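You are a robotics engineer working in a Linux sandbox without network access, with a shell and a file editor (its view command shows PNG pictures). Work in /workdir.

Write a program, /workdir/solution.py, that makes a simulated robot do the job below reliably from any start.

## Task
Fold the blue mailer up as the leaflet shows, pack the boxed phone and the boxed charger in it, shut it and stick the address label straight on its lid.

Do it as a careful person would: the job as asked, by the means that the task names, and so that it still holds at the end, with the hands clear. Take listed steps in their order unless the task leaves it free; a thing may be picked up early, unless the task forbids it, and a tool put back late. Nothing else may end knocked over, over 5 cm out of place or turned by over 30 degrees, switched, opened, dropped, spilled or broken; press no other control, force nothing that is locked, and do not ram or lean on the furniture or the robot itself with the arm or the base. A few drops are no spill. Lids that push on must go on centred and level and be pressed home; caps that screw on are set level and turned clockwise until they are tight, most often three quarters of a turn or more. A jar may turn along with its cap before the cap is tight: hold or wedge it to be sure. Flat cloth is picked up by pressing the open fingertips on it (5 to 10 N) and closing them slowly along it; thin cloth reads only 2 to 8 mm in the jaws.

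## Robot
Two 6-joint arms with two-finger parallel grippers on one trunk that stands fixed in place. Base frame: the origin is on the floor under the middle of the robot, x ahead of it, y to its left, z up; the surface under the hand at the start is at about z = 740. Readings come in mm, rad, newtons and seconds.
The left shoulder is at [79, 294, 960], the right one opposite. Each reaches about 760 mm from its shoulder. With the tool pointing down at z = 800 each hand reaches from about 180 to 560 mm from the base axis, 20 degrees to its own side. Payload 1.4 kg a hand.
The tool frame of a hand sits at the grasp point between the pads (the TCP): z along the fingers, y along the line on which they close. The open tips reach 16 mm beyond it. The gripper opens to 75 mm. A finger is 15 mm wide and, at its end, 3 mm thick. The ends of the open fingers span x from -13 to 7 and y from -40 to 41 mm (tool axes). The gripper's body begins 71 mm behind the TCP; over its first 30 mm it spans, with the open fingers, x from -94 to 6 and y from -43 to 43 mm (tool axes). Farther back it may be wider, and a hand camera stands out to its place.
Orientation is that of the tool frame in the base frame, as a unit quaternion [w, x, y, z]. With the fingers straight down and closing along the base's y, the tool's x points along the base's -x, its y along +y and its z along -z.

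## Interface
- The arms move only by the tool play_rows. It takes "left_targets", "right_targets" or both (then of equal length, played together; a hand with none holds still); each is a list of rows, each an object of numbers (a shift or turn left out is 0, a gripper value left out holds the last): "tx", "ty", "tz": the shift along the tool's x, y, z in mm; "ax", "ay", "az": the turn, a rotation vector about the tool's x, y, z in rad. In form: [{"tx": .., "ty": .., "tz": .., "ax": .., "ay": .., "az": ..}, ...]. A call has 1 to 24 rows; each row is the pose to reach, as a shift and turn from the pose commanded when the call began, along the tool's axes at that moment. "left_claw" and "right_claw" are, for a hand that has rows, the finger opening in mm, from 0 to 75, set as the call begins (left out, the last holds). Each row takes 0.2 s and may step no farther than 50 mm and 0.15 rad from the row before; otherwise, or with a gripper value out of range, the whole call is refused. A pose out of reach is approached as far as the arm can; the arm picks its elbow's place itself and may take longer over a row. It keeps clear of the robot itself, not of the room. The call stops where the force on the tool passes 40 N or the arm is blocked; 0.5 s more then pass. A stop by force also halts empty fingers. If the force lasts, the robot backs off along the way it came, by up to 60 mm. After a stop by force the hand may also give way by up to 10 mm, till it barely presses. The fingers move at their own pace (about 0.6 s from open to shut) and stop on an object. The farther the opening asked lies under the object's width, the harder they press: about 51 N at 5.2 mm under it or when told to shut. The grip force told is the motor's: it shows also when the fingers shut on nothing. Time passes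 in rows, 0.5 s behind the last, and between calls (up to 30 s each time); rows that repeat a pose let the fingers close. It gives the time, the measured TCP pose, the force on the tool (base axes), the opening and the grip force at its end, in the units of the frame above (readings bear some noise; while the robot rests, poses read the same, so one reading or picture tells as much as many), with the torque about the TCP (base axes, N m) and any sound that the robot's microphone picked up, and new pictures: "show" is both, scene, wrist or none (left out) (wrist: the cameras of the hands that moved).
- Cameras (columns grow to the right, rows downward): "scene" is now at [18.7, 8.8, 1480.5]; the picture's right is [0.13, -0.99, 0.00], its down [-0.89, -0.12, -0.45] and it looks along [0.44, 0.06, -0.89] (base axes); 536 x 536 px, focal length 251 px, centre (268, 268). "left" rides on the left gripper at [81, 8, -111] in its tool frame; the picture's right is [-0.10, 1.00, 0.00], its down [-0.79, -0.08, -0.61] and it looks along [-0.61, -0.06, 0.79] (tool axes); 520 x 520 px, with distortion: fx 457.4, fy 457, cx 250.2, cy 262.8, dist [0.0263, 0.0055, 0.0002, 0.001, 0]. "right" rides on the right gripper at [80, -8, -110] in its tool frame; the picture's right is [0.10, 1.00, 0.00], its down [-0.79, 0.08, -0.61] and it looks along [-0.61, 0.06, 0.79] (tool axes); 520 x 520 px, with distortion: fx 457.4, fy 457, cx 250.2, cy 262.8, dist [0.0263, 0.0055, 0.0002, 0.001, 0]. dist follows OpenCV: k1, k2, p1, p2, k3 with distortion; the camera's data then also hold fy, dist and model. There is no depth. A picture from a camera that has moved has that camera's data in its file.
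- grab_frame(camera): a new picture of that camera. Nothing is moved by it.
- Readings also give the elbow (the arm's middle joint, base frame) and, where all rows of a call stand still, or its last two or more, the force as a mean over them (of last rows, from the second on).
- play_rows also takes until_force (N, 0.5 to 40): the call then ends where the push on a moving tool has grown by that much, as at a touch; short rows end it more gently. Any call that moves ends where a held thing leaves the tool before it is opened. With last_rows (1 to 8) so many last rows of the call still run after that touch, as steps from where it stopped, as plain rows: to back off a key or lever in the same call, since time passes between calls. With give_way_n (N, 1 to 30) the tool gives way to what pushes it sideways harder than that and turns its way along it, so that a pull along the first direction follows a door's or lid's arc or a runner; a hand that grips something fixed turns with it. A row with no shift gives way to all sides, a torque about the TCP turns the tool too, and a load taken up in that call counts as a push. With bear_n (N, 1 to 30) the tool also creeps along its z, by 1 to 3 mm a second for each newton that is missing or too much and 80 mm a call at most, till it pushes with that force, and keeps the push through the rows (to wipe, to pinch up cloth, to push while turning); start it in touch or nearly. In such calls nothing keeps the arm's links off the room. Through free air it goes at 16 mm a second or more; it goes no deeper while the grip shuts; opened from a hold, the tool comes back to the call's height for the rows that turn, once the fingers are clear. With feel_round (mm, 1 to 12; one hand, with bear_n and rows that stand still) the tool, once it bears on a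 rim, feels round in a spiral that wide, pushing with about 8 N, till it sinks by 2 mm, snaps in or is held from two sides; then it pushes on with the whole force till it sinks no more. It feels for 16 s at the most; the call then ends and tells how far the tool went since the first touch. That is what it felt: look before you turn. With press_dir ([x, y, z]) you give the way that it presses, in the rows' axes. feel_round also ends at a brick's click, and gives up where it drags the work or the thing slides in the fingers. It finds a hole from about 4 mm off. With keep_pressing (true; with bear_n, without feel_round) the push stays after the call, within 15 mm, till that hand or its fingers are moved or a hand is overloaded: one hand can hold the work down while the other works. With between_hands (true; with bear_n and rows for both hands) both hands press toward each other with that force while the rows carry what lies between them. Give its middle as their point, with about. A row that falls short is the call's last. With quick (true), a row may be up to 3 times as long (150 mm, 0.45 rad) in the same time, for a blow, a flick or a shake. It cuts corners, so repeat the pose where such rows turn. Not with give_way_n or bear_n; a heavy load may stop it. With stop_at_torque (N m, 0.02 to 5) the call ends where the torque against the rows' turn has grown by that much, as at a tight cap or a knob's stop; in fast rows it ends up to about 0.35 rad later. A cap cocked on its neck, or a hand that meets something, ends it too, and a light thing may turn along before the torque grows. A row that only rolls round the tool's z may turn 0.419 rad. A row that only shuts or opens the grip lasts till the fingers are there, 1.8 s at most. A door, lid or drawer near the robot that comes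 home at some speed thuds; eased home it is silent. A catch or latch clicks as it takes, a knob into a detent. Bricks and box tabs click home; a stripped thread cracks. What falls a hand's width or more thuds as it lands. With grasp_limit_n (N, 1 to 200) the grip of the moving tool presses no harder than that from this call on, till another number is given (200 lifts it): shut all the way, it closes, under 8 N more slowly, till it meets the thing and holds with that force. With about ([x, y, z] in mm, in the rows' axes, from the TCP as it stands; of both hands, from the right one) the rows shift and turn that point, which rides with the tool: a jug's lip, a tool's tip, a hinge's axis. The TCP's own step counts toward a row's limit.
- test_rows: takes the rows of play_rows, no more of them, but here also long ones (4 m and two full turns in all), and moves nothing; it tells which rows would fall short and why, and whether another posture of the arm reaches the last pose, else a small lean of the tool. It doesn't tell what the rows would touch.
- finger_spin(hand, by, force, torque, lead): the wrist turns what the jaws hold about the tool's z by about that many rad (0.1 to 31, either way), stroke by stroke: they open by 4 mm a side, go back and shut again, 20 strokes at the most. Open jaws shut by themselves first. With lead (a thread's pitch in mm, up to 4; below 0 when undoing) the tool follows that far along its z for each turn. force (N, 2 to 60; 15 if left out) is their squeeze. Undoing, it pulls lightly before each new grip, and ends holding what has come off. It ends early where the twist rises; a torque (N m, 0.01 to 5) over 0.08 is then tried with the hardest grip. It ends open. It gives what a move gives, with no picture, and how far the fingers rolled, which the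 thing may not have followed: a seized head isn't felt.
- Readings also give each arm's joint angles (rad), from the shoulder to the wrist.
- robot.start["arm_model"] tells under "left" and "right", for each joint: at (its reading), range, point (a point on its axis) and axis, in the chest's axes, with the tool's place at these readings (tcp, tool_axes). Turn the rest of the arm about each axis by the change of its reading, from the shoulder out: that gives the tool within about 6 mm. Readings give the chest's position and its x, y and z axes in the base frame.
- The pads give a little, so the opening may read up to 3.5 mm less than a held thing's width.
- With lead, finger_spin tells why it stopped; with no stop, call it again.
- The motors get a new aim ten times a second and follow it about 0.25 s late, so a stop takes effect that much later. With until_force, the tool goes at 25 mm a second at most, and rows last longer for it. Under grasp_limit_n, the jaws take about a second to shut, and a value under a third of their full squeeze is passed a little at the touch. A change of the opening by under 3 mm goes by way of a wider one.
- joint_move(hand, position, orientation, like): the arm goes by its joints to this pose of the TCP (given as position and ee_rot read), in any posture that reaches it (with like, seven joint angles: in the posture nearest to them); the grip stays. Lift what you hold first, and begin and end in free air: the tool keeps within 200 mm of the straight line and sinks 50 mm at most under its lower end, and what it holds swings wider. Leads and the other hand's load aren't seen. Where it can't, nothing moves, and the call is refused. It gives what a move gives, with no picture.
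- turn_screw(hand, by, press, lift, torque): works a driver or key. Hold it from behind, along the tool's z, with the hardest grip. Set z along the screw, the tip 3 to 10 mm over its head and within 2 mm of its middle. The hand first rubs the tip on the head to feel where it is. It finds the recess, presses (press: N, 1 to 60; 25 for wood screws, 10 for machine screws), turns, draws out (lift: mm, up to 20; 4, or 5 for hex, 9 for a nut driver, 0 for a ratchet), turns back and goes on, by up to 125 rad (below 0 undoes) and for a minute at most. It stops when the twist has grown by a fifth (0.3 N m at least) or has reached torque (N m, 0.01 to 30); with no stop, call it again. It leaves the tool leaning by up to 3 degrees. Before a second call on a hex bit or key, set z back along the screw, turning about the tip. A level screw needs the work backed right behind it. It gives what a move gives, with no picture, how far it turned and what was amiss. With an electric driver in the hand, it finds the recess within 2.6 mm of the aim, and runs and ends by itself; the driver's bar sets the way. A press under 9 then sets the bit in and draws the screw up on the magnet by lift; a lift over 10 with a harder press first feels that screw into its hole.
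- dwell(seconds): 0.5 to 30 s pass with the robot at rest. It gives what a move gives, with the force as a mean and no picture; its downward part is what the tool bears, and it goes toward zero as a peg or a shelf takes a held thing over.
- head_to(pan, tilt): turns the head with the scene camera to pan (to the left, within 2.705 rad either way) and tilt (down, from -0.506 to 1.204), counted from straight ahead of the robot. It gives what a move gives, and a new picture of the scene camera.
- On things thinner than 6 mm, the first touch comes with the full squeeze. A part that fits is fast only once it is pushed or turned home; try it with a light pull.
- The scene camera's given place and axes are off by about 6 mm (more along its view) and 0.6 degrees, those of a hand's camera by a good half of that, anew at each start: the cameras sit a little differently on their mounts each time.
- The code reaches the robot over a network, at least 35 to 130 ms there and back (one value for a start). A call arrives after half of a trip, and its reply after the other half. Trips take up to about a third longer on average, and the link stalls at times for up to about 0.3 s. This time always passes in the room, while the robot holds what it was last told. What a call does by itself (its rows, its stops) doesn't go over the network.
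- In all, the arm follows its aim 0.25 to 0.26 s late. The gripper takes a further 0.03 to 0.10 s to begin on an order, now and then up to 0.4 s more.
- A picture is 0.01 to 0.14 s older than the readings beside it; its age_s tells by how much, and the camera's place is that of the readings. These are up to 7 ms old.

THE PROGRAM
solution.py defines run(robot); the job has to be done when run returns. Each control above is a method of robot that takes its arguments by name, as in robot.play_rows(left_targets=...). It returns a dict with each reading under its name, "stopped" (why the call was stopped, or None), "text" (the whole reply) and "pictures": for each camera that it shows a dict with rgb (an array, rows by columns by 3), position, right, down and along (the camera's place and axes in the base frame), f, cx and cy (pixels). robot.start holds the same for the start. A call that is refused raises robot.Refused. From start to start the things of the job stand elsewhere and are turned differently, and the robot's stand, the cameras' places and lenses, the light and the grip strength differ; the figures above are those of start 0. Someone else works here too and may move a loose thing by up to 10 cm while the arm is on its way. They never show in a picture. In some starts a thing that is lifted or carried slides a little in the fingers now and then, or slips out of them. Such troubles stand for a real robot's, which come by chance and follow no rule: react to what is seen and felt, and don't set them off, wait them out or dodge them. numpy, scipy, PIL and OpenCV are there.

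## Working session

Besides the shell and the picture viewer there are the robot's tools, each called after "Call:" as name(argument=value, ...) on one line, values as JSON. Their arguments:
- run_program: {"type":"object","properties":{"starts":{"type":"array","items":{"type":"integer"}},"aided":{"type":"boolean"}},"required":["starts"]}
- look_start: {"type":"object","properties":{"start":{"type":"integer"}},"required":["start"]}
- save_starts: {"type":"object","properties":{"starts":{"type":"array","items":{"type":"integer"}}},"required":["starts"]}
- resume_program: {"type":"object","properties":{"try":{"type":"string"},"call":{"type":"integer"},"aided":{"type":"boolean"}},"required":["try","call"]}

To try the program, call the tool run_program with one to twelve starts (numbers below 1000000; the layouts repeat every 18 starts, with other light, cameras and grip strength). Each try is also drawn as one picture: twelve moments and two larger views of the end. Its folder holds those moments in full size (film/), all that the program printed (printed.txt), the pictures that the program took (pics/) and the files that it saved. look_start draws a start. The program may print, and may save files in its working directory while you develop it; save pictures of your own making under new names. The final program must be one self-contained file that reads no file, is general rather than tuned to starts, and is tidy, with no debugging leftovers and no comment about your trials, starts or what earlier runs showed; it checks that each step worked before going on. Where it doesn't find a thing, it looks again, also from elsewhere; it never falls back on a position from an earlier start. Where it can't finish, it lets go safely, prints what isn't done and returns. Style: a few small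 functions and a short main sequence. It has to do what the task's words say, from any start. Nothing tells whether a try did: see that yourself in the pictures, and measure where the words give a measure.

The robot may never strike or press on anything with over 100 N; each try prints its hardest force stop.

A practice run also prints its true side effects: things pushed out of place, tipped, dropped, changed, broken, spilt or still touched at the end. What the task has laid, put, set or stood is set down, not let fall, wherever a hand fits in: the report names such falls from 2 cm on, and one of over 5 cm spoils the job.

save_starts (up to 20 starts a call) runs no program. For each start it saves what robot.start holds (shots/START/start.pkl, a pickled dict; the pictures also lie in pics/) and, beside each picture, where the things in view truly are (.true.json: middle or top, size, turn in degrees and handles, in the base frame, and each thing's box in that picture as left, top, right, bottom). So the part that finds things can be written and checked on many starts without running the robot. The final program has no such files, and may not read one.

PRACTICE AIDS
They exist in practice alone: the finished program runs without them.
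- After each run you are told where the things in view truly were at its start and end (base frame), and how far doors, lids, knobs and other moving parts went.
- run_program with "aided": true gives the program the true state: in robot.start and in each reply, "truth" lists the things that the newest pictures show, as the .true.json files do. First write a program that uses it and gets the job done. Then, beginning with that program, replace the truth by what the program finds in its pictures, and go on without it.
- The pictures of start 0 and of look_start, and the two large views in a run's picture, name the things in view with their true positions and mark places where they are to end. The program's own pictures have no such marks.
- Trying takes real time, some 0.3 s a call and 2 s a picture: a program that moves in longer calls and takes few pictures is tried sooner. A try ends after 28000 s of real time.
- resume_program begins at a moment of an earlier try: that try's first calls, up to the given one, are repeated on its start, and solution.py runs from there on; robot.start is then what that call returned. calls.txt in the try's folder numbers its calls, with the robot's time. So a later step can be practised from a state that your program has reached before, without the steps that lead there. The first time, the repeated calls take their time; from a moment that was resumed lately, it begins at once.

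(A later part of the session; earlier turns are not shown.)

```bash
cd /workdir; cat src/p1_arm.py
```

```text
"""Fold a mailer, pack two boxed goods in it, shut it and label it, with two soft-jointed arms.

Lengths are in mm, forces in N, joint angles in rad and all other angles in degrees.
"""
import re
from contextlib import suppress
from functools import partial
from itertools import product

import cv2
import numpy as np
from scipy.sparse.csgraph import shortest_path
from scipy.spatial.distance import cdist
from scipy.spatial.transform import Rotation

TABLE = 740.
SIDE = {'left': 1, 'right': -1}
HAND = {1: 'left', -1: 'right'}
OTHER = {'left': 'right', 'right': 'left'}
X, Y, Z = np.eye(3)
NIL = np.zeros(3)


class Trouble(Exception):
    """A step did not go as it should."""


# ---------------------------------------------------------------- frames

def spin(vector):
    return cv2.Rodrigues(np.array(vector, float))[0]


def turn(axis, degrees):
    return spin(axis * np.radians(degrees))


def frame(R=np.eye(3), p=NIL):
    T = np.eye(4)
    T[:3, :3], T[:3, 3] = R, p
    return T


def inv(T):
    return frame(T[:3, :3].T, -T[:3, :3].T @ T[:3, 3])


def apply(T, points):
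    return np.asarray(points, float) @ T[:3, :3].T + T[:3, 3]


def shift(T, x=0, y=0, z=0):
    return frame(p=[x, y, z]) @ T


def twist(v):
    return frame(spin(v[3:]), v[:3])


def untwist(T):
    return np.r_[T[:3, 3], Rotation.from_matrix(T[:3, :3]).as_rotvec()]


def blend(A, B, t):
    return frame(A[:3, :3] @ spin(untwist(inv(A) @ B)[3:] * t), A[:3, 3] + t * (B[:3, 3] - A[:3, 3]))


def gap(A, B):
    """The distance and the angle (rad) between two frames."""
    return np.linalg.norm(untwist(inv(A) @ B).reshape(2, 3), axis=1)


def on_table(x, y, yaw=0):
    return frame(turn(Z, yaw), [x, y, TABLE])


def heading(T):
    return np.degrees(np.arctan2(T[1, 0], T[0, 0]))


def tilt(yaw, to_x=0, to_y=0):
    """Fingers down with the camera looking toward yaw, then the wrist leant toward +x and toward +y."""
    return turn(X, -to_y) @ turn(Y, to_x) @ turn(Z, yaw) @ np.diag([-1., 1, -1])


def at(point, R, jaw=0):
    """The tool frame that puts the fingertips on a point, or the one tip that stands at jaw along the tool's y."""
    return frame(R, point - R @ [0, jaw, 16])


def fractions(count):
    count = int(np.ceil(count - 1e-6))
    return np.arange(1, count + 1) / count


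def lookup(key, rows):
    """The other columns of a table, where its first column reads key."""
    columns = np.array(rows, float).T
    return [np.interp(key, columns[0], column) for column in columns[1:]]


# ---------------------------------------------------------------- the arms

Q_MIN = np.array([-2.583, -1.535, .4, -1.535, .035, -2.059])
Q_MAX = np.array([3.019, 2.059, 3.054, 1.535, 3.106, 2.059])
Q_MID = np.array([.4, .6, 1.5, 1., 1.57, 0])
FLANGE = np.array([[0., 0, 1], [0, 1, 0], [-1, 0, 0]])
STIFF = np.array([80, 80, 80, 10, 10, 10]) * 1e3        # N mm / rad
DRAG = np.array([6, 16, 11, 7, 3, 8]) * 1e-3            # how far friction makes each joint lag
# The error model: joint zeros, flex under weight, gains, backlash, the arm's mount and the camera's mount.
ERROR_SPREAD = np.r_[.01, .013, .013, .055, .03, .05, 0, .001, .002, .005, .007, .004, np.full(6, .004), np.full(6, .001),
                     2.5, 1.5, 2, .003, .003, .002, 4, 4, 4, .004, .004, .003]
ERROR_MEAN = np.r_[np.zeros(6), 0, .0012, .0007, .01, .009, .0035, 0, 0, 0, 0, -.005, 0, -.0027, np.full(5, -.0007), 0, 0, -1, 0, -.016, np.zeros(7)]
# The readings are made to hold at a home pose, so wrong joint zeros show as this shift of the left arm's mount.
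HOME_SHIFT = np.array([[0, 0, 0, 235, 0, 0], [284, 0, 0, 0, -162, 41], [0, 0, 0, -42, 0, 0]])
# Balls (x, y, z, radius) that fill one finger and the rest of the hand, in the tool frame.
FINGER = np.array([[0, 1, 12, 5], [-2, 2, 2, 7], [-1, 4, -12, 8], [-18, 4, -12, 9], [-3, 6, -30, 10], [-20, 6, -30, 10],
                   [-36, 6, -31, 10], [-8, 11, -53, 15], [-32, 11, -53, 15], [-56, 11, -55, 15]], float)
PALM = np.array([[x, y, -83, 22] for x in (-12, -44, -76) for y in (-28, 0, 28)]
                + [[-45, -47, -80, 16], [-45, 47, -80, 16], [-44, 0, -125, 33], [-44, 0, -168, 36], [88, 8, -121, 24],
                   [0, 0, -124, 9], [18, 2, -124, 9], [36, 4, -124, 9], [54, 6, -124, 9]], float)


def chain(hand, q):
    """Joint points, joint axes and the tool frame at joint angles q."""
    s = SIDE[hand]
    R0 = spin(-s * q[0] * Z)
    R3 = R0 @ spin((q[1] + q[2] + q[3] - np.pi / 2) * Y)
    R4 = R3 @ spin(s * (q[4] - np.pi / 2) * Z)
    R5 = R4 @ spin(-s * q[5] * X)
    points = np.cumsum([[60, 300 * s, 960], R0 @ [20, 0, 0], R0 @ spin(q[1] * Y) @ [0, 0, 264],
                        R0 @ spin((q[1] + q[2] - np.pi / 2) * Y) @ [245, 0, 60], R3 @ [74, 0, 0], NIL], axis=0)
    axes = np.array([-s * Z, R0[:, 1], R0[:, 1], R0[:, 1], s * R3[:, 2], -s * R4[:, 0]])
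    return points, axes, frame(R5 @ FLANGE, points[5] + R5 @ [166.3, 0, -44])


def fk(hand, q):
    return chain(hand, q)[2]


def ik(hand, T):
    """Joint angles for a tool frame; where the arm is too short, its elbow is overstretched."""
    s = SIDE[hand]
    wrist = apply(T, [-44, 0, -166.3]) - [60, 300 * s, 960]
    bearing = np.arctan2(wrist[1], wrist[0])
    M = spin(-bearing * Z) @ T[:3, :3] @ FLANGE.T
    yaw, pitch = np.arcsin(np.clip(M[1, 0], -1, 1)), np.arctan2(-M[0, 0], -M[2, 0]) + np.pi / 2
    N = spin(-yaw * Z) @ spin(-pitch * Y) @ M
    out, up = np.hypot(*wrist[:2]) - 20 - 74 * np.cos(pitch), wrist[2] + 74 * np.sin(pitch)
    fore = np.hypot(245, 60)
    cosine = (out ** 2 + up ** 2 - 264 ** 2 - fore ** 2) / (2 * 264 * fore)
    bend = np.arccos(max(cosine, -1)) if cosine < 1 else 1 - cosine
    shoulder = np.arctan2(out, up) - np.arctan2(fore * np.sin(bend), 264 + fore * np.cos(bend))
    elbow = bend + np.arctan2(60, 245)
    return np.array([-s * bearing, shoulder, elbow, pitch + np.pi / 2 - shoulder - elbow, np.pi / 2 + s * yaw,
                     -s * np.arctan2(N[2, 1], N[1, 1])])


def margin(hand, T):
    """How far the nearest joint is from its limit at this tool frame; below 0 when out of reach."""
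    q = ik(hand, T)
    return min((q - Q_MIN).min(), (Q_MAX - q).min())


def true_tool(hand, q, way, error):
    """Where the tool truly is at motor angles q, which last ran in the directions way."""
    points, axes, T = chain(hand, q)
    weight = np.zeros(6)
    spots = [*(points[1:4] + points[2:5]) / 2, apply(T, [-35, 0, -115])]
    for spot, mass, n in zip(spots, (1.4, 1., .5, .9), (2, 3, 4, 6)):
        lever = spot - points[:n]
        weight[:n] += mass * 9.81e-3 * (axes[:n, 1] * lever[:, 0] - axes[:n, 0] * lever[:, 1])
    bent = q + error[:6] + error[6:12] * weight + error[12:18] * (q - Q_MID) + error[18:24] * way
    return frame(p=points[0] + HOME_SHIFT @ error[:6] * [1, SIDE[hand], 1]) @ twist(error[24:30]) @ frame(p=-points[0]) @ fk(hand, bent)


def read_tool(reply, hand):
    return frame(Rotation.from_quat(np.roll(reply[hand + '_ee_rot'], -1)).as_matrix(), reply[hand + '_position'])


class Arm:
    """One arm: where it truly is (pose), where it shall be (goal), and the pose commanded for that (aim)."""

    def __init__(self, hand, reply):
        self.hand, self.error, self.way, self.load = hand, ERROR_MEAN, np.zeros(6), np.zeros((0, 4))
        self.read(reply)
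        self.rest(read_tool(reply, hand))

    def read(self, reply):
        self.q = ik(self.hand, read_tool(reply, self.hand))
        self.width, self.grip = reply[self.hand + '_width'], reply[self.hand + '_finger_force']

    def rest(self, aim, sure=True):
        self.aim, self.goal_q, self.wrench, self.sure = aim, ik(self.hand, aim), np.zeros(6), sure
        self.goal = true_tool(self.hand, self.goal_q, self.way, self.error)

    @property
    def pose(self):
        return true_tool(self.hand, self.q, self.way, self.error)

    def motors(self, T):
        q = wanted = ik(self.hand, T)
        for _ in range(3):
            q = q + wanted - ik(self.hand, true_tool(self.hand, q, self.way, self.error))
        return q

    def command(self, T, wrench):
        """The aim under which the soft joints hold the tool at T while its fingertips exert the wrench."""
        q = self.motors(T)
        self.way = np.clip(self.way + (q - self.goal_q) / 1.5e-3, -1, 1)
        self.goal, self.goal_q, self.wrench = T, q, wrench
        points, axes, tool = chain(self.hand, q)
        give = (np.cross(axes, apply(tool, 16 * Z) - points) @ wrench[:3] + axes @ wrench[3:]) / STIFF
        give /= max(1, *gap(tool, fk(self.hand, q + give)) / [92, .3])
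        return fk(self.hand, np.clip(q + DRAG * self.way + give, Q_MIN + .02, Q_MAX - .02))

    def mend(self):
        """The aim that takes out what the joints still miss of their goal."""
        miss = self.goal_q - self.q
        back = (miss * self.way < 0) & (np.abs(miss) > 2e-3)
        step = miss * ((miss * self.way > 0) | back) - 1.6 * DRAG * self.way * back
        self.way = np.where(back, -self.way, self.way)
        return fk(self.hand, np.clip(ik(self.hand, self.aim) + np.clip(step, -.04, .04), Q_MIN + .02, Q_MAX - .02))

    def balls(self, q, width):
        """Balls that fill the arm when its joints truly stand at q: fingers first, the upper arm last."""
        points, axes, T = chain(self.hand, q)
        jaw = FINGER + [0, width / 2, 0, 0]
        tool = np.vstack([jaw, jaw * [1, -1, 1, 1], self.load, PALM * [1, SIDE[self.hand], 1, 1]])
        links = np.vstack([points[4] + SIDE[self.hand] * 45 * axes[4], np.linspace(points[3], points[2], 7),
                           np.linspace(points[2], points[1], 6)[1:-1]])
        return np.vstack([np.c_[apply(T, tool[:, :3]), tool[:, 3]], np.c_[links, np.full(len(links), 40)]])

    @property
    def shape(self):
        return self.balls(ik(self.hand, self.pose), self.width)


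class Rig:
    """Both arms on the robot."""

    def __init__(self, robot):
        self.robot, self.heard = robot, ''
        self.arms = {hand: Arm(hand, robot.start) for hand in SIDE}

    def play(self, rows, patient=True, **options):
        """Command rows of poses, for one hand or both, in as many steps and calls as the robot needs.

        The rows go on after one jolt, and after card has slipped from the fingers; any other stop is trouble.
        """
        steps = [{hand: arm.aim for hand, arm in self.arms.items()}]
        for row in rows:
            last = steps[-1]
            parts = fractions(max(max(1, *gap(last[hand], T) / [49, .148]) for hand, T in row.items()))
            steps += [{**last, **{hand: blend(last[hand], T, part) for hand, T in row.items()}} for part in parts]
        for k in range(1, len(steps), 24):
            now = steps[k:k + 24]
            targets = {hand + '_targets': [dict(zip(('tx', 'ty', 'tz', 'ax', 'ay', 'az'), untwist(inv(steps[k - 1][hand]) @ step[hand]).tolist()))
                                           for step in now] for hand in rows[0]}
            reply = self.robot.play_rows(**targets, **options)
            self.heard += reply['text']
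            stop = reply['stopped'] or ''
            reset, short = 'now the measured' in reply['text'], 'out of reach' in reply['text'] and not stop
            for hand, arm in self.arms.items():
                arm.read(reply)
                arm.aim = read_tool(reply, hand) if reset or short and hand in rows[0] else now[-1][hand]
            jolt, slip = 'force' in stop and patient, 'left the tool' in stop and not any(len(arm.load) for arm in self.arms.values())
            if reset and (jolt or slip):
                row = min(len(now), int(re.findall(r'row (\d+)|$', stop)[0] or 1))
                return self.play(steps[k - 1 + row:], patient and not jolt, **options)
            if short or stop:
                for hand in SIDE if reset else rows[0]:
                    self.arms[hand].rest(self.arms[hand].aim, sure=reset)
                raise Trouble(stop or 'an arm could not reach')

    def move(self, paths, step=10, jaws=None, hold=0, settle=0, grip=200):
        """Take one hand, or both in step, through lists of (true tool frame, wrench), by at most step mm a row."""
        arms, rows = [self.arms[hand] for hand in paths], []
        if min(margin(hand, T) for hand, path in paths.items() for T, _ in path) < -.15:
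            raise Trouble('a pose lies beyond the arm')
        for ends in zip(*paths.values()):
            legs = [(arm, arm.goal, arm.wrench, *end) for arm, end in zip(arms, ends)]
            count = max(max(1, *gap(A, B) / [step, min(.13, step / 100)], np.linalg.norm((g - f)[:3]) / 7) for _, A, f, B, g in legs)
            rows += [{arm.hand: arm.command(blend(A, B, t), f + (g - f) * t) for arm, A, f, B, g in legs} for t in fractions(count)]
        options = {} if jaws is None else {'grasp_limit_n': float(grip), **{hand + '_claw': float(jaws) for hand in paths}}
        self.play(rows + rows[-1:] * hold, **options)
        for _ in range(settle):
            self.play([{arm.hand: arm.mend() for arm in arms}])

    def swing(self, hand, T):
        """Go to T by the robot's own joint move, after which the commanded pose is known exactly."""
        arm = self.arms[hand]
        quaternion = np.roll(Rotation.from_matrix(T[:3, :3]).as_quat(), 1)
        before = arm.q
        try:
            arm.read(self.robot.joint_move(hand=hand, position=T[:3, 3].tolist(), orientation=quaternion.tolist()))
        except self.robot.Refused as refusal:
            raise Trouble(refusal)
        arm.way = np.clip(arm.way + (arm.q - before) / 1.5e-3, -1, 1)
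        arm.rest(T)
```

```bash
cd /workdir; cat src/p2_world.py
```

```text
# ---------------------------------------------------------------- the things

def blank():
    """Each panel's parent, a point of its crease, the way it runs from there, and its outline on the flat blank.

    The mailer's frame lies under the middle of its base, with x toward the lid; the card is 3 mm thick.
    """
    whole = {'base': (None, 0, 1, [(-51.6, 93.2), (51.6, 93.2)]),
             'front': ('base', -51.6, -1, [(-104.2, 3.5), (-107, 8.3), (-114.6, 10.7), (-114.6, 90), (-51.6, 90)]),
             'back': ('base', 51.6, 1, [(51.6, 90), (114.2, 90)]),
             'lid': ('back', 114.2, 1, [(114.2, 82.5), (215, 82.5)]),
             'tuck': ('lid', 215, 1, [(215, 77.3), (251, 77.3), (261, 74.3), (268, 67.3), (271, 57)])}
    panels = {name: (parent, x * X, way * X, np.array(half + [(a, -b) for a, b in half[::-1]]))
              for name, (parent, x, way, half) in whole.items()}
    for s in (1, -1):
        for name, parent, outline in (
                ('front ear', 'front', [(-112.8, 90), (-111.5, 112), (-98, 137), (-58, 137), (-54.5, 132), (-55, 90)]),
                ('back ear', 'back', [(55, 90), (54.5, 132), (58, 137), (98, 137), (111.5, 112), (112.8, 90)]),
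                ('wing', 'lid', [(116, 82.5), (120.3, 97), (127.3, 110.5), (139.5, 124), (158, 136), (188.3, 136), (207.2, 82.5)]),
                ('outer', 'base', [(-53, 93.2), (-53, 156.3), (53, 156.3), (53, 93.2)]),
                ('top', ('outer', s), [(-48.4, 156.3), (-48.2, 163), (48.2, 163), (48.4, 156.3)]),
                ('inner', ('top', s), [(-48.2, 163), (-46, 223.3), (46, 223.3), (48.2, 163)])):
            panels[name, s] = (parent, outline[0][1] * s * Y, s * Y, (np.array(outline) * [1, s])[::s])
    return panels


PANELS = blank()
BOUNDS = np.array([[[*outline.min(0), 0], [*outline.max(0), 3]] for *_, outline in PANELS.values()])
ENDS = {'back': 1, 'front': -1}
SEATED = {'outer': 89.6, 'top': 88, 'inner': 91, 'front ear': 89.4, 'back ear': 89.4}     # the angles of a finished side
GOODS = {'phone': (128, 56, 19), 'charger': (78, 46, 20)}
LABEL, FEEDER_TOP, LID_TOP = (80, 60, 0), 75, 63.5
LABEL_SPOT = -21        # how far left of the lid's middle the leaflet shows the label


def folded(angles):
    """The frame that takes each panel from the flat blank to where it is at these angles."""
    frames = {}
    for name, (parent, point, way, _) in PANELS.items():
        R, pivot = turn(way[1] * X - way[0] * Y, angles.get(name, 0)), point + 1.5 * Z
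        frames[name] = frames.get(parent, np.eye(4)) @ frame(R, pivot - R @ pivot)
    return frames


def block(T, low, high, room):
    """A box, from corner low to corner high of frame T, that the arms should pass at a distance of room."""
    return inv(T @ frame(p=np.add(low, high) / 2)), np.subtract(high, low) / 2, room


def stack(blocks):
    return [np.array(column) for column in zip(*blocks)]


def clearance(blocks, balls):
    """For each of the stacked blocks, how much more room the balls leave it than is wanted."""
    frames, halves, wanted = blocks
    beyond = np.abs(frames[:, :3, :3] @ balls[:, :3].T + frames[:, :3, 3:]) - halves[:, :, None]
    return (np.linalg.norm(np.maximum(beyond, 0), axis=1) + np.minimum(beyond.max(1), 0) - balls[:, 3]).min(1) - wanted


class Thing:
    """Something on the table; its pose, once it is found, lies under its middle, with x along its length."""

    def __init__(self, name, size=None, pose=None):
        self.name, self.size, self.pose = name, size, pose
        self.sure = self.placed = False     # whether it has been seen since it was last handled, and seen in its final place


class Cell(Rig):
    """The arms, and what is known of everything around them."""

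    def __init__(self, robot):
        super().__init__(robot)
        self.mailer, self.label = Thing('mailer'), Thing('label', LABEL)
        self.goods = [Thing(name, size) for name, size in GOODS.items()]
        self.angles = dict.fromkeys(list(PANELS)[1:], 0.)
        self.scene_error, self.held, self.seated = np.zeros(6), None, set()
        self.corner = self.leaflet = self.front = self.feeder = self.place = None

    def surroundings(self):
        """The robot's own plate and pole, the walls of the room, and the leaflet."""
        return [block(np.eye(4), [-77, -420, 815], [162, 420, 858], 14), block(np.eye(4), [-50, -50, 873], [50, 50, 1500], 50),
                *(block(on_table(*self.corner, yaw), [0, -2000, 0], [500, 2000, 2000], 20) for yaw in (45, -45)),
                block(on_table(self.leaflet, self.corner[1]) @ frame(turn(Y, 22)), [0, -250, 0], [200, 250, 260], 15)]

    def eased(self, hand, T):
        """The tool frame T, leant a little about the fingertips if that keeps the arm off its limits and its surroundings."""
        def strain(T):
            room = clearance(blocks, arm.balls(ik(hand, T), 40))
            return max(8 - 100 * margin(hand, T), 0) + np.maximum(-10 - room, 0).sum() / 4

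        arm, blocks = self.arms[hand], stack(self.surroundings())
        for _ in range(8):
            if strain(T) > 0:
                T = min((at(apply(T, 16 * Z), turn(axis, way) @ T[:3, :3]) for axis in (X, Y, Z) for way in (-2, 2)), key=strain)
        return T

    def blocks(self, without=None):
        blocks = [block(np.eye(4), [-2000, -2000, 0], [2000, 2000, TABLE], 12), *self.surroundings()]
        blocks += [block(self.feeder, [-21, -62, -FEEDER_TOP], [105, 62, 0], 15)] * (without is not self.label)
        blocks += [block(good.pose, np.multiply(good.size, [-.5, -.5, 0]), np.multiply(good.size, [.5, .5, 1]), 12)
                   for good in self.goods if good is not without and not good.placed]
        return blocks + [block(self.mailer.pose @ T, *bounds, 12) for T, bounds in zip(folded(self.angles).values(), BOUNDS)]


# ---------------------------------------------------------------- getting about

FOLDED = -.35, 1.85, 1.4, 1.57, 0       # the joints of an arm that is out of the way, but for the first
# Places to try on a way: so far back along the fingers, then so far ahead, to the hand's own side, and up.
DETOURS = ((0, 0, 0, 40), (0, 0, 0, 90), (0, 0, 0, 160), (45, 0, 0, 0), (110, 0, 0, 0), (0, 0, 90, 0), (0, -40, 0, 70),
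           (30, 0, 130, 60), (30, -80, 40, 110), (30, -60, 200, 40), (60, -40, 120, 170))


class Space:
    """What one arm has to keep clear of."""

    def __init__(self, cell, hand, width, without=None):
        self.hand, self.arm, self.width = hand, cell.arms[hand], width
        self.blocks, self.other = stack(cell.blocks(without)), cell.arms[OTHER[hand]].shape

    def room(self, q):
        """The room that is left to each obstacle, beyond what is wanted, at joint angles q."""
        balls = self.arm.balls(q, self.width)
        apart = cdist(balls[:, :3], self.other[:, :3]) - balls[:, 3:] - self.other[:, 3]
        return np.r_[clearance(self.blocks, balls), apart.min() - 25, apart[2 * len(FINGER):, 2 * len(FINGER):].min() - 50]

    def ease(self, poses, fixed=False):
        """How well the arm reaches all these poses, among all things or the fixed ones: above 0 if it does, 20 at best."""
        reach = 100 * min(margin(self.hand, T) for T in poses) - 4
        return reach - 100 if reach < 0 else min(20, reach, *(self.room(ik(self.hand, T))[:7 if fixed else None].min() + 8 for T in poses))

    def route(self, start, goal):
        """Joint angles to pass from one tool frame to another: the shortest way that leaves the most room."""
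        spots = [shift(T @ frame(p=-back * Z), x, y * SIDE[self.hand], z) for T in (start, goal) for back, x, y, z in DETOURS]
        nodes = np.array([ik(self.hand, T) for T in [start, goal] + [T for T in spots if margin(self.hand, T) > .03]])
        cost, tried = 350 * cdist(nodes, nodes) + 30, set()
        while True:
            came, way = shortest_path(cost, indices=0, return_predecessors=True)[1], [1]
            while way[0]:
                way.insert(0, came[way[0]])
            new = set(zip(way, way[1:])) - tried
            if not new:
                return nodes[way]
            for a, b in new:
                cost[a, b] += 6 * sum((np.minimum(self.room(q), 0) ** 2).sum() for q in between(nodes[a], nodes[b], .055))
            tried |= new


def between(a, b, step):
    return np.linspace(a, b, int(np.linalg.norm(b - a) / step) + 2)[1:]


def travel(cell, hand, T, jaws=None, force=NIL, without=None):
    """Take a hand to T through free air, slowly where it is tight; the jaws change where there is the most room."""
    arm = cell.arms[hand]
    if margin(hand, T) < -.05:
        raise Trouble(f'a pose lies beyond the {hand} arm')
    if not arm.sure:
        cell.swing(hand, shift(arm.aim, z=15))
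    space = Space(cell, hand, max(arm.width, jaws or 0), without)
    nodes = space.route(arm.goal, T)
    joints = [nodes[0]]
    for a, b in zip(nodes, nodes[1:]):
        tight = min(space.room(q).min() for q in between(a, b, .1)) < 10
        joints += [*between(a, b, .06 if tight else .11), b]
    path = [(fk(hand, q), np.r_[force, NIL]) for q in joints[:-1]]
    change = 0 if jaws is None or abs(jaws - arm.width) < 3 else int(np.argmax([min(space.room(q).min(), 15) for q in joints[:-1]]))
    if change:
        cell.move({hand: path[:change]}, step=48)
    cell.move({hand: path[change:]}, step=48, jaws=jaws, hold=max(0, 3 + change - len(path)))


def park(cell, hand):
    travel(cell, hand, fk(hand, [0, *FOLDED]))


def fold_away(cell, bearing):
    """Turn both arms, folded up, to a bearing: at -1.2 they are out of the head camera's sight."""
    for hand, arm in cell.arms.items():
        for first in [arm.q[0] / 2] * bool(arm.q[1] > -.2) + [bearing]:
            cell.swing(hand, fk(hand, [first, *FOLDED]))


def aim_camera(hand, target, R, distance):
    """The tool frame, turned by R, whose camera has the target in plain view at this distance."""
    return frame(R, target - R @ ([81, 8 * SIDE[hand], -111] + distance * np.array([-.45, 0, .89])))


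class Hand:
    """A hand that is moved in the frame of a thing; with side -1 that frame is mirrored, left for right."""

    def __init__(self, cell, name, side=1, thing=None):
        self.cell, self.name, self.arm, self.thing = cell, name, cell.arms[name], thing or cell.mailer
        self.flip = np.diag([1., side, 1, 1])

    def world(self, T):
        return self.cell.eased(self.name, self.thing.pose @ self.flip @ T @ self.flip)

    def local(self, T):
        return self.flip @ inv(self.thing.pose) @ T @ self.flip

    @property
    def pose(self):
        return self.local(self.arm.pose)

    @property
    def goal(self):
        return self.local(self.arm.goal)

    def tip(self, jaw=0):
        return apply(self.pose, [0, jaw, 16])

    def path(self, *items):
        """Poses, each alone or paired with the force (and torque) that the fingertips are to exert, in the base frame."""
        R = (self.thing.pose @ self.flip)[:3, :3]
        pairs = [item if isinstance(item, tuple) else (item, NIL) for item in items]
        return [(self.world(T), np.r_[R @ push[:3], self.flip[1, 1] * R @ np.r_[push, NIL][3:6]]) for T, push in pairs]

    def go(self, *items, **options):
        self.cell.move({self.name: self.path(*items)}, **options)

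    def travel(self, T, jaws=None, **options):
        travel(self.cell, self.name, self.world(T), jaws, **options)

    def press(self, T, push, within=6):
        """Lower the fingertips to T, again if they land too far off, and bear on them."""
        push = np.array(push, float)
        for _ in range(3):
            self.go(shift(T, z=6), step=10, settle=1)
            self.go(shift(T, z=-1), (shift(T, z=-1), .15 * push), (T, .4 * push), (T, push), step=3.5)
            miss = (self.tip() - apply(T, 16 * Z))[:2]
            if np.linalg.norm(miss) < within:
                break
            self.go(T, shift(T, z=12), step=6)
        else:
            self.go(shift(T, z=-1), (T, .4 * push), (T, push), step=3.5)

    def lift(self, height=25):
        self.go(self.pose, shift(self.pose, z=8), shift(self.pose, z=height), step=15)

    def follow(self, T, push, tries=3, within=2.2, **options):
        """Move to T against springy card, pushing harder for what the tips still miss; returns the push."""
        for _ in range(tries):
            self.go((T, push), step=8, **options)
            miss, options = apply(T, 16 * Z) - self.tip(), {}
            if np.linalg.norm(miss) < within:
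                break
            push = push + miss * [.22, .22, .4]
            push /= max(1, np.linalg.norm(push) / 12)
        return push
```

```bash
cd /workdir; cat src/p4_fold.py
```

```text
# ---------------------------------------------------------------- holding and sliding

# Where one hand pins the mailer while the other works on its left: pose, jaws, wrench, and the height to come down from.
HOLDS = {'far wall': (at([0, -205, 3], tilt(90, 0, -30)), 70, [0, 0, -22, 0, 264, 0], 30),
         'base': (at([-10, -38, 4], tilt(90, -5, -30)), 0, [0, 3, -21], 85),
         'goods': (at([-8, -18, 42], tilt(90, -20, -30)), 0, [0, 0, -20], 50),
         'wall': (at([-10, -89.5, 66], tilt(0, 0, -35)), 0, [0, 0, -24], 30)}


def hold(cell, side, spot):
    """Pin the mailer with the hand of the other side, and return the hand of this side for the work."""
    if cell.held != (HAND[-side], spot):
        release(cell)
        T, jaws, push, height = HOLDS[spot]
        holder = Hand(cell, HAND[-side], side)
        approach(holder, shift(T, z=height), jaws)
        holder.press(T, push)
        cell.held = holder.name, spot
    return Hand(cell, HAND[side], side)


def release(cell):
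    if cell.held:
        (hand, spot), cell.held = cell.held, None
        Hand(cell, hand).lift(HOLDS[spot][3])
        stand_by(cell, hand)


def two_tips(R, gape, first, second):
    """The wrench when the fingertip on the tool's +y side and the other one exert these forces."""
    return np.r_[np.add(first, second), np.cross(R[:, 1] * gape / 2, np.subtract(first, second))]


def side_touch(cell, side, point, target):
    """How easily, and in what pose, a hand puts its shut fingertips to a point on its side of the mailer and goes along to target."""
    space, flip, best = Space(cell, HAND[side], 0), np.diag([1, side, 1, 1]), (-np.inf, None)
    space.other = space.other + 1000 * np.r_[Z, 0]
    options = [(abs(yaw) / 30 + abs(to_x) / 10 + abs(to_y - 10 - point[2] * .7) / 10, at(point, tilt(yaw, to_x, to_y)))
               for yaw, to_x, to_y in product((0, -45, 45, -90, 90), (0, -15, 15, 30), (0, 10, 25))]
    for cost, T in sorted(options, key=lambda option: option[0]):
        if 8 - cost > best[0]:
            near = flip @ shift(T, 0, 14, 14) @ flip
            ease = min(8, space.ease([cell.mailer.pose @ near]), space.ease([target @ near], fixed=True))
            best = max(best, (ease - cost, T), key=lambda option: option[0])
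    return best


def clamp(cell, target):
    """The best pair of hand poses for taking the mailer by its side edges, by its flat ears, or by its finished sides."""
    points = [[x, 226, 0] for x in (0, 30, -30)] + [[x, 140, 0] for x in (-80, 80) if max(cell.angles['front'], cell.angles['back']) < 5]
    options = []
    for point in [[x, 98, 22] for x in (0, 15, -15)] if len(cell.seated) == 2 else points:
        eases, poses = zip(*(side_touch(cell, side, point, target) for side in (1, -1)))
        options.append((min(eases) - abs(point[0]) / 25, poses))
    return zip((Hand(cell, HAND[side], side) for side in (1, -1)), max(options, key=lambda option: option[0])[1])


def slide_mailer(cell, target):
    """Take the mailer between the fingertips of both hands and slide it over the table to the pose target."""
    def together(path, **options):
        cell.move({hand.name: hand.path(*path(T, -1.5 * Z * (T[2, 3] < 25), hand.flip @ way @ hand.flip)) for hand, T in touches}, **options)

    def carried_by(T, down, D):
        along = apply(D, T[:3, 3]) - T[:3, 3]
        rub = down + .6 * down[2] * -along / (np.linalg.norm(along) + 3)
        return [(blend(np.eye(4), D, t) @ T, rub - 3 * blend(np.eye(4), D, t)[:3, 1]) for t in (.05, .25, .5, .75, 1)]

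    touches, way = list(clamp(cell, target)), inv(cell.mailer.pose) @ target
    for hand, T in touches:
        approach(hand, shift(T, 0, 14, 20), 0)
    together(lambda T, down, D: [shift(T, 0, 14, 6)], settle=1)
    together(lambda T, down, D: [(shift(T, 0, 13, -1), down), (shift(T, z=-1), down - Y), (T, down - 3 * Y)], step=4)
    together(carried_by, step=12, hold=1)
    for _ in range(2):
        cell.move({name: [(arm.goal, arm.wrench + np.r_[(arm.goal - arm.pose)[:2, 3] / 5, 0, NIL])] for name, arm in cell.arms.items()}, hold=1)
    cell.mailer.pose = target
    together(lambda T, down, D: [(T, down), shift(T, 0, 14, 2), shift(T, 0, 18, 25)], step=8)


# ---------------------------------------------------------------- front and back wall

def round_crease(crease, way, angle, along, off=0.):
    """The point so far along a panel that stands at this angle, and so far off its outer face."""
    c, s = np.cos(np.radians(angle)), np.sin(np.radians(angle))
    return crease + along * (c * way + s * Z) + off * (s * way - c * Z)


def bear_down(hand, way):
    """Press an overfolded wall on, so that it springs back no farther than upright."""
    for ahead, down, rows in ((3.5, 8, 0), (6, 14, 0), (7.5, 19, 0), (8, 23, 3)):
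        hand.go((at(hand.tip(), hand.goal[:3, :3]), [way * ahead, 0, -down]), step=7, hold=rows)


def pry_front(cell):
    """One fingertip pins the base behind the crease while the other levers the front wall up by its edge."""
    def lever(point, lean, gape, pin=0, lift=0):
        R = tilt(-90, lean)
        return at(point, R, gape / 2), two_tips(R, 63, -(pin + lift) * Z, lift * turn(Y, lean) @ Z)

    def pivot():
        return np.r_[hand.tip(hand.arm.width / 2)[:2], 3]

    hand, start = Hand(cell, 'left'), np.radians(cell.angles['front'])
    edge = np.array([-51.6 - 63 * np.cos(start), 45, 3])
    T, push = lever(edge + 70.5 * X, -3.5, 75, 21, -4)
    approach(hand, shift(T, z=25), 75)
    hand.press(T, push)
    hand.go(lever(edge + 64 * X, -3.5, 64, 21, -4), jaws=58 * np.cos(.8 * start), grip=25, hold=9)
    hand.go(lever(pivot(), 1, hand.arm.width, 18, 1), lever(pivot(), 14, hand.arm.width, 14, 8), step=4)
    point, gape = pivot(), hand.arm.width
    lean = 36 if gape > 49 else 14
    hand.go(lever(point, lean, gape, 11, 6.4), jaws=43, grip=24, step=6)
    hand.go(lever(point + Z, lean, hand.arm.width + 6), jaws=hand.arm.width + 6)
    hand.go(lever(point + 8 * Z, lean, 70), lever(point + 70 * Z, 20, 70), jaws=70, step=12)


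# By the back wall's angle: the fingertip along it, to the left and off it; the hand's tilt; the push across, along and to the right.
BACK_SWEEP = ((12, 178, 54, 20, 0, -20, 45, .1, 0, .2), (28, 178, 46, 20, 0, -18, 58, .8, 0, .7),
              (45, 178, 44, 15, 0, -8, 58, 1, 0, .5), (65, 178, 46, 10, 0, 0, 52, 1, 0, .2),
              (88, 170, 45, 7, 10, 5, 42, 1, .5, 0), (105, 145, 30, 6, 55, 14, 28, 1, 1, 0),
              (120, 90, 20, 5, 70, 18, 20, 1, 1.5, 0), (135, 58, 20, 5, 70, 12, 15, 1, 1.5, 0))


def behind_lid(angle, effort=1.):
    along, y, off, yaw, to_x, to_y, across, inward, right = lookup(angle, BACK_SWEEP)
    return (at(round_crease([51.6, y, 1.5], X, angle, along, off), tilt(yaw, to_x, to_y)),
            effort * (round_crease(NIL, X, angle, -inward, -400 / along * across) - right * Y))


def raise_back(cell):
    """Press on the started front wall, which rocks the lid off the table; reach under it and swing it up."""
    def rocker(x, lean, jaw, front, rear):
        R = turn(Y, lean) @ tilt(90, 0, -15)
        return at([x, 0, 3], R, jaw), two_tips(R, 74, -front * Z, -rear * Z)

    release(cell)
    holder, hand = Hand(cell, 'right'), Hand(cell, 'left')
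    T, push = rocker(-99, -14, 37.5, 7, 0)
    approach(holder, shift(T, z=25), 75)
    holder.go(shift(T, z=25), settle=1)
    holder.go(T, (T, push), step=5)
    hand.travel(at(round_crease([51.6, 105, 1.5], X, 12, 180, 28), tilt(0, -25, 30)), 0)
    hand.go(hand.goal, settle=1)
    hand.go(behind_lid(12, 0), step=12)
    holder.go(rocker(-99, -4, 37.5, 7, 2), rocker(-25, 6, -37.5, 0, 22), step=3)
    hand.go(*map(behind_lid, (28, 45, 65, 88)), step=12, hold=1)
    hand.go(behind_lid(65, .4), behind_lid(45, 0), behind_lid(35, 0), step=15)
    cell.angles['back'] = 39
    holder.lift()
    T, jaws, push, height = HOLDS['far wall']
    holder.travel(shift(T, z=height), jaws)
    holder.press(T, push)
    cell.held = 'right', 'far wall'


def at_front(point, lean, jaw=0):
    """The tool frame that puts the lower corner of a fingertip on a point, with the jaws across the front wall."""
    R = turn(Y, lean) @ tilt(-90, 0, 30)
    return at(point - 6 * R[:, 0], R, jaw)


def on_front(angle, along, off=0., y=10):
    return round_crease([-51.6, y, 1.5], -X, angle, along, off)


def fork_front(hand, start):
    """Take the started front wall between the closing fingers, turn it in over the base and let it back."""
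    def fork(angle):
        lean = -3 * (90 - angle) / (90 - start)
        slant = np.radians(angle - lean)
        point = on_front(angle, 63, 1.5) - depth * turn(Y, lean) @ Z
        return at_front(point, lean, -min(gape - 8, (depth * np.cos(slant) + 3) / np.sin(slant)) / 2), [0, 0, -5, 0, 200, 0]

    edge, inner = on_front(start, 63, 1.5), on_front(start, max(10, 63 - 22 / np.sin(np.radians(start))), -1.5)
    gape = inner[0] - edge[0] + 8
    depth = edge[2] - inner[2] - 2 + .05 * gape
    hand.travel(shift(at_front(inner, -3, gape / 2), z=30), gape)
    hand.press(at_front(inner, -3, gape / 2), -5 * Z)
    hand.go((fork(start)[0], -6 * Z), jaws=0, grip=25, hold=5)
    for angles in ((35, 45), (60, 75, 90)):
        hand.go(*[fork(max(angle, start)) for angle in angles], step=5.5)
    hand.go(*[(at_front(on_front(90 + lean, 63 - depth), lean), [0, 0, -6, 0, 200, 0]) for lean in (10, 20, 36)], jaws=0, grip=50, step=8)
    hand.go((at_front(on_front(115, 38, 2), 22, -12.5), [1, 0, -1]), jaws=25, step=6, hold=1)
    hand.go(*[at_front(on_front(*spot), lean, -12.5) for *spot, lean in ((100, 38, 2, 10, 10), (75, 42, 3, 14, 0), (52, 52, 4, 22, 0))], step=10)


def fold_front(cell):
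    """Bring the front wall up, sweep it in over the base and press it down."""
    hand, start = hold(cell, 1, 'far wall'), max(cell.angles['front'], 15)
    if start < 45:
        fork_front(hand, start)
    else:
        T = at_front(on_front(start - 12, 52, 4, 22), 0, -12.5)
        hand.travel(shift(T, z=40), 25)
        hand.go(T, step=12)
    hand.go(hand.goal, settle=1)
    hand.go(*[(at_front(on_front(angle, 54, 2, 22), lean, -12.5), [ahead, 0, -down])
              for angle, lean, ahead, down in ((72, 0, .5, 0), (92, 3, 1, .5), (110, 5, 1.3, 1.3), (128, 5, 1.5, 3))], step=8)
    bear_down(hand, 1)
    hand.go(*[shift(hand.pose, x, 0, z) for x, z in ((0, 0), (-14, 14), (-38, 24), (-62, 28), (-58, 70))], step=12)


def fold_back(cell):
    """Swing the lid over the base and press the back wall down."""
    hand, start = hold(cell, 1, 'far wall'), min(cell.angles['back'], 85)
    hand.travel(shift(behind_lid(start - 6)[0], y=62), 0)
    hand.go(behind_lid(start - 6, 0), step=15)
    hand.go(*[behind_lid(angle) for angle in (45, 65, 88, 105, 115) if angle > start], step=12)
    hand.go(behind_lid(120, .7), (behind_lid(135)[0], [-1.5, 0, -2.5]), step=7)
    bear_down(hand, -1)
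    hand.go(hand.pose)
    hand.go(*[behind_lid(angle, 0) for angle in (135, 120, 105, 88)], shift(behind_lid(88)[0], 25), step=20)


# ---------------------------------------------------------------- ears and side walls

# By an ear's angle: that of its wall, which gives way, and the hand's tilt at the back and at the front.
EAR_SWEEP = ((-34, 78, 20, 15, 42, 60, -22, 37), (-12, 78, 20, 15, 44, 60, -22, 38), (15, 80, 20, 10, 45, 60, -24, 40),
             (45, 80, 20, 0, 47, 60, -25, 40), (70, 78, 20, -10, 48, 60, -25, 40), (95, 74, 20, -15, 50, 60, -24, 40),
             (120, 68, 20, -20, 50, 60, -20, 40), (140, 63, 20, -25, 50, 60, -15, 40), (155, 60, 20, -25, 50, 60, -13, 40))


def fold_ear(cell, wall, side):
    """Sweep an ear round with the shut fingertips, nearly onto its wall."""
    right_wall(cell, wall, side)
    hand, end, ear, path = hold(cell, side, 'base'), ENDS[wall], (wall + ' ear', 1), []
    for angle, leaning, *tilts in EAR_SWEEP:
        panel = folded({wall: leaning, ear: angle})[ear]
        T = at(apply(panel, [end * 69, 125 if angle < 80 else 123, -6]), tilt(*tilts[:3] if end > 0 else tilts[3:]))
        path.append((shift(T, z=max(0, 20 - apply(T, 16 * Z)[2])), 1.4 * (angle > 0) * panel[:3, 2]))
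    hand.travel(shift(path[0][0], 0, 35, 15), 0)
    hand.go(path[0], step=12, settle=1)
    hand.go(path[1], step=8)
    for T, push in path[2:6]:
        hand.follow(T, push, within=6)
    hand.go(*path[6:], step=6)
    hand.go(*[shift(hand.goal, -end * x, y, z) for x, y, z in (NIL, (25, -3, 8), (40, 20, 45))], step=20)
    cell.angles.update({wall: 60, (wall + ' ear', side): 85})
    right_wall(cell, wall, side)


def right_wall(cell, wall, side, least=73):
    """Bring a wall that was pushed out upright again, the back one by the lid's wing."""
    if cell.angles[wall] < least:
        hand, end = hold(cell, side, 'base'), ENDS[wall]
        T = at([54, 122, 122], tilt(0, -14, 20)) if end > 0 else at([-64, 60, 48], tilt(30, -10, 25))
        hand.travel(shift(T, end * (20 + T[2, 3] / 45 * (90 - cell.angles[wall])), 2), 0)
        hand.go((T, -1.5 * end * X), step=12)
        hand.go(shift(T, 18 * end, 2), shift(T, 18 * end, 40, 15), step=20)
        cell.angles[wall] = 83


def squeeze(hand, T, back, grip):
    """Shut the jaws on a flap and its wall, and let the flap spring back toward x by back."""
    hand.go(T, jaws=0, grip=grip, step=4, hold=9)
    hand.go(shift(T, back), jaws=44, hold=2)


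def start_side(hand):
    """Push along the inner wall and lift its far edge by the friction of one pad, until its crease has given."""
    def edge(angle, inward, up):
        return at(round_crease([-27, 160, 0], Y, angle, 63.3), tilt(0, 0, 9), 15), round_crease(NIL, Y, angle, -inward, -up)

    T = edge(0, 0, 0)[0]
    for push in (9.5, 11, 8.5, 12):
        hand.travel(shift(T, 0, 12, 25), 30)
        hand.go(shift(T, 0, 12, 6), step=12, settle=1)
        hand.go((shift(T, 0, 12, -1), -4 * Z), (T, [0, -3, -4]), (T, [0, -push, -4]), (T, [0, -push, -1]), step=4)
        hand.go(edge(6, push, 1), edge(16, push, 1.8), edge(28, push, 2.3), edge(40, push - 1, 2), edge(52, push - 2, 1.7), step=5)
        lifted = np.linalg.norm(hand.tip(15)[1:] - [160, 0]) > 54
        hand.go(hand.pose, shift(hand.pose, 0, 12, 16), step=12)
        if lifted:
            return
    raise Trouble('the side does not come off the table')


# Swinging a side upright, and rolling it over: where the pushing fingertip goes (y, z), the hand's tilt, and the push (y, z).
RAISE = ((225, 4, -8, 10, -4, .3), (222, 25, -12, 10, -3.7, 0), (214, 45, -16, 10, -3.3, -.3), (203, 64, -21, 10, -2.9, -.5),
         (188, 80, -25, 10, -2.5, -.5), (168, 86, -25, 12, -1.5, 0), (144, 81, -25, 15, -1.5, 0), (122, 79, -25, 15, -2, 0),
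         (104, 82, -25, 15, -2, 0), (95, 85, -25, 15, -2, -.5))
ROLL = ((90, 85, -25, 15, -2.5, -1), (83, 81, -25, 15, -2.5, -3), (77, 74, -25, 15, -1.2, -5), (75, 67, -25, 12, 0, -8),
        (74, 62, -25, 10, 0, -10), (71, 45, -25, 8, 0, -4), (68, 32, -25, 5, .5, -2))
ROLL_AGAIN = ((102, 110, -25, 30, 0, 0), (102, 78, -25, 30, 0, 0), (48, 74, -25, 30, -2, 0), (44, 60, -25, 18, -1, -1.5),
              (45, 46, -25, 10, 0, -2), (48, 32, -25, 5, .5, -2))


def side_path(rows, gape):
    return [(at([-16, y, z], tilt(0, to_x, to_y), -gape / 2), [0, *push]) for y, z, to_x, to_y, *push in rows]


def raise_side(hand):
    """Reach under the far edge of a started side and swing it upright."""
    path = side_path(RAISE, 0)
    hand.travel(shift(path[0][0], 0, 14, 20), 0)
    hand.go(shift(path[0][0], y=10), step=12, settle=1)
    hand.go(path[0], step=3)
    hand.go(*path[1:5], step=10)
    hand.go(*path[5:], step=12)


def roll_side(hand):
    """Roll the inner wall over and down with the inner finger, which bears close to the creases so that both give."""
    hand.go(*side_path(RAISE[-1:], 20), jaws=20, step=12, hold=1)
    path = side_path(ROLL, 40)
    hand.go(path[0], jaws=40, step=12, hold=1)
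    hand.go(*path[1:4], step=4)
    hand.go(*path[4:], step=6)


def fold_side(cell, side):
    """Raise the outer wall and fold the inner wall over the ears; a side that has sprung back is taken between both fingers."""
    for wall in ENDS:
        right_wall(cell, wall, side, 73 if cell.seated else 90)
    hand, (outer, top, inner) = hold(cell, side, 'base'), (cell.angles[name, side] for name in ('outer', 'top', 'inner'))
    if outer > 30 and top + inner > 60:
        path = side_path(ROLL_AGAIN, 60)
        hand.travel(path[0][0], 60)
        hand.go(*path[1:], step=8)
    else:
        if outer + (top + inner) / 2 < 8:
            start_side(hand)
        raise_side(hand)
        roll_side(hand)
    hand.go(at([-20, 84, 26], tilt(0, -20)), jaws=24, step=4, hold=1)
    seat_wall(hand, side)


def seat_wall(hand, side):
    """Pinch the doubled wall and drag its inner half down until the tab clicks into the base."""
    cell, T, drag = hand.cell, at([-29, 90, 30], tilt(0, -11)), [4, 0, -26]
    cell.heard = ''
    for _ in range(3):
        hand.go(shift(T, z=-9), jaws=22, step=4)
        hand.go((T, 3 * Z), jaws=7.5, step=4, hold=3)
        if not 10.8 < hand.arm.width < 20:
            break
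    for grip in (17, 15, 19, 16, 21, 14, 18, 20, 16, 18) * (5 < hand.arm.width < 20):
        if 'click' in cell.heard:
            break
        hand.go(T, jaws=14, hold=2)
        hand.go(T, jaws=0, grip=grip, hold=6)
        if hand.arm.grip < 27:
            hand.go((T, drag), (shift(T, z=-6), drag), step=3, hold=2)
            hand.go(hand.pose)
    hand.go(hand.pose, jaws=max(22, min(hand.arm.width + 10, 75)), hold=1)
    hand.go(shift(T, -8, 0, 48), step=25)
    if 'click' in cell.heard:
        cell.seated.add(side)
        cell.angles.update({(name, side): angle for name, angle in SEATED.items()})
        hand.go(at([-14, 90, 80], tilt(0, -20)), jaws=0, step=15)
        hand.press(at([-14, 90, 68], tilt(0, -20)), -22 * Z)
        hand.lift()


# ---------------------------------------------------------------- the lid

def fold_wing(cell, side):
    """Sweep the wing round with the rear finger, then squeeze it flat against the lid."""
    def sweep(angle):
        x, along, push = lookup(angle, ((-30, 62, 38, 0), (0, 54, 38, 1.2), (20, 45, 38, 2.2), (60, 45, 37, 2.2),
                                        (100, 49, 36, 2.2), (140, 50, 34, 1.8)))
        swung = turn(Z, angle)
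        return at([x, 82.5, 108] + swung @ [5, along, 0], R, -31), -push * swung[:, 0]

    hand, R = hold(cell, side, 'goods'), tilt(-90, 0, 50)
    hand.travel(shift(sweep(-28)[0], 0, 60, 25), 62)
    hand.go(sweep(-28)[0], step=15, settle=1)
    for angles in ((0, 15, 30), (45, 60), (80, 100), (120, 140)):
        hand.go(*map(sweep, angles), step=7)
    squeeze(hand, at([51, 58, 108], R), -14, 30)
    hand.go(hand.goal @ frame(p=-75 * Z), step=15)


def fold_tuck(cell):
    """Pinch the flap at the top of the upright lid and roll it forward."""
    def pinch(tuck, back, lid, push):
        T = folded({'back': back, 'lid': lid, 'tuck': tuck})['tuck'] @ at([249, -35, 1.5], R)
        return T, [push, 0, 0, 0, -150 * (push > 0), 0]

    hold(cell, -1, 'wall')
    hand, fingers = Hand(cell, 'right'), np.array([-1, 1, 0]) / np.sqrt(2)
    R, start = np.c_[np.cross(Z, fingers), Z, fingers], np.clip(cell.angles['tuck'], 0, 45)
    T = pinch(start, 87, 0, 0)[0]
    hand.travel(shift(T, 0, -60, 35), 50)
    hand.go(T, step=15, settle=1)
    hand.go(T, jaws=0, grip=45, hold=4)
    hand.go(pinch(max(start, 20), 85, -2, .7), pinch(50, 83, -6, 1.5), step=8)
    hand.go(pinch(75, 83, -9, 2), pinch(98, 83, -12, 2), step=8)
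    hand.go(pinch(75, 86, -3, 0), pinch(55, 90, 0, 0), step=10)
    hand.go(hand.goal, jaws=40, hold=2)
    hand.go(hand.goal @ frame(p=-50 * Z), step=15)


def shut_lid(cell):
    """Swing the lid down from behind, curl its flap in with the front finger, and steer the flap into the box."""
    def panels(lid, tuck=0):
        return folded({'back': 91, 'lid': lid - 1, 'tuck': tuck})

    def on_lid(lid, lean, gape, to_y=-27):
        return at(apply(panels(lid)['lid'], [198, 38, -1.5]), tilt(90, -lean, to_y), -gape / 2)

    def on_both(lid, tuck, along):
        span = apply(panels(lid)['lid'], [198, 38, -1.5]) - apply(panels(lid, tuck)['tuck'], [215 + along, 38, -.5])
        return on_lid(lid, np.degrees(np.arctan2(span[2], span[0])), np.linalg.norm(span)), np.linalg.norm(span)

    def shove(lid, force):
        return force * panels(lid)['lid'][:3, 2]

    hold(cell, -1, 'wall')
    hand, start = Hand(cell, 'right'), np.clip(cell.angles['lid'] + cell.angles['back'] - 90, 0, 50)
    hand.travel(on_lid(start - 24, 10, 0, -30), 0)
    hand.go(hand.goal, settle=1)
    hand.go(*[(on_lid(lid, lean, 0), shove(lid, force)) for lid, lean, force in ((0, 8, 1), (15, 5, 2.5), (30, 0, 2.8), (40, -8, 2.5))
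              if lid >= min(start, 40)], step=10)
    push = hand.follow(on_lid(40, -10, 28), shove(40, 1.5), tries=1, jaws=28)
    push = hand.follow(on_lid(40, -10, 54), push, jaws=54)
    for tuck, along in ((58, 42), (70, 41), (82, 40), (94, 39), (106, 38), (116, 36)):
        T, gape = on_both(42, tuck, along)
        push = hand.follow(T, push + .8 * panels(42, tuck)['tuck'][:3, 2], jaws=gape)
    for lid in (50, 58, 66):
        push = hand.follow(on_both(lid, 116, 36)[0], push)
    hand.go((on_lid(68, 30, 48), shove(68, 2.5) + 2 * X), jaws=48, step=8)
    hand.go((on_lid(70, 5, 60), shove(70, 3)), jaws=60, step=8)
    hand.go((on_lid(80, 0, 60), shove(80, 4)), (on_lid(90, -3, 60, -35), shove(90, 6)), step=6)
    hand.go((hand.goal, shove(90, 12)), step=4, hold=2)
    hand.lift(40)
```

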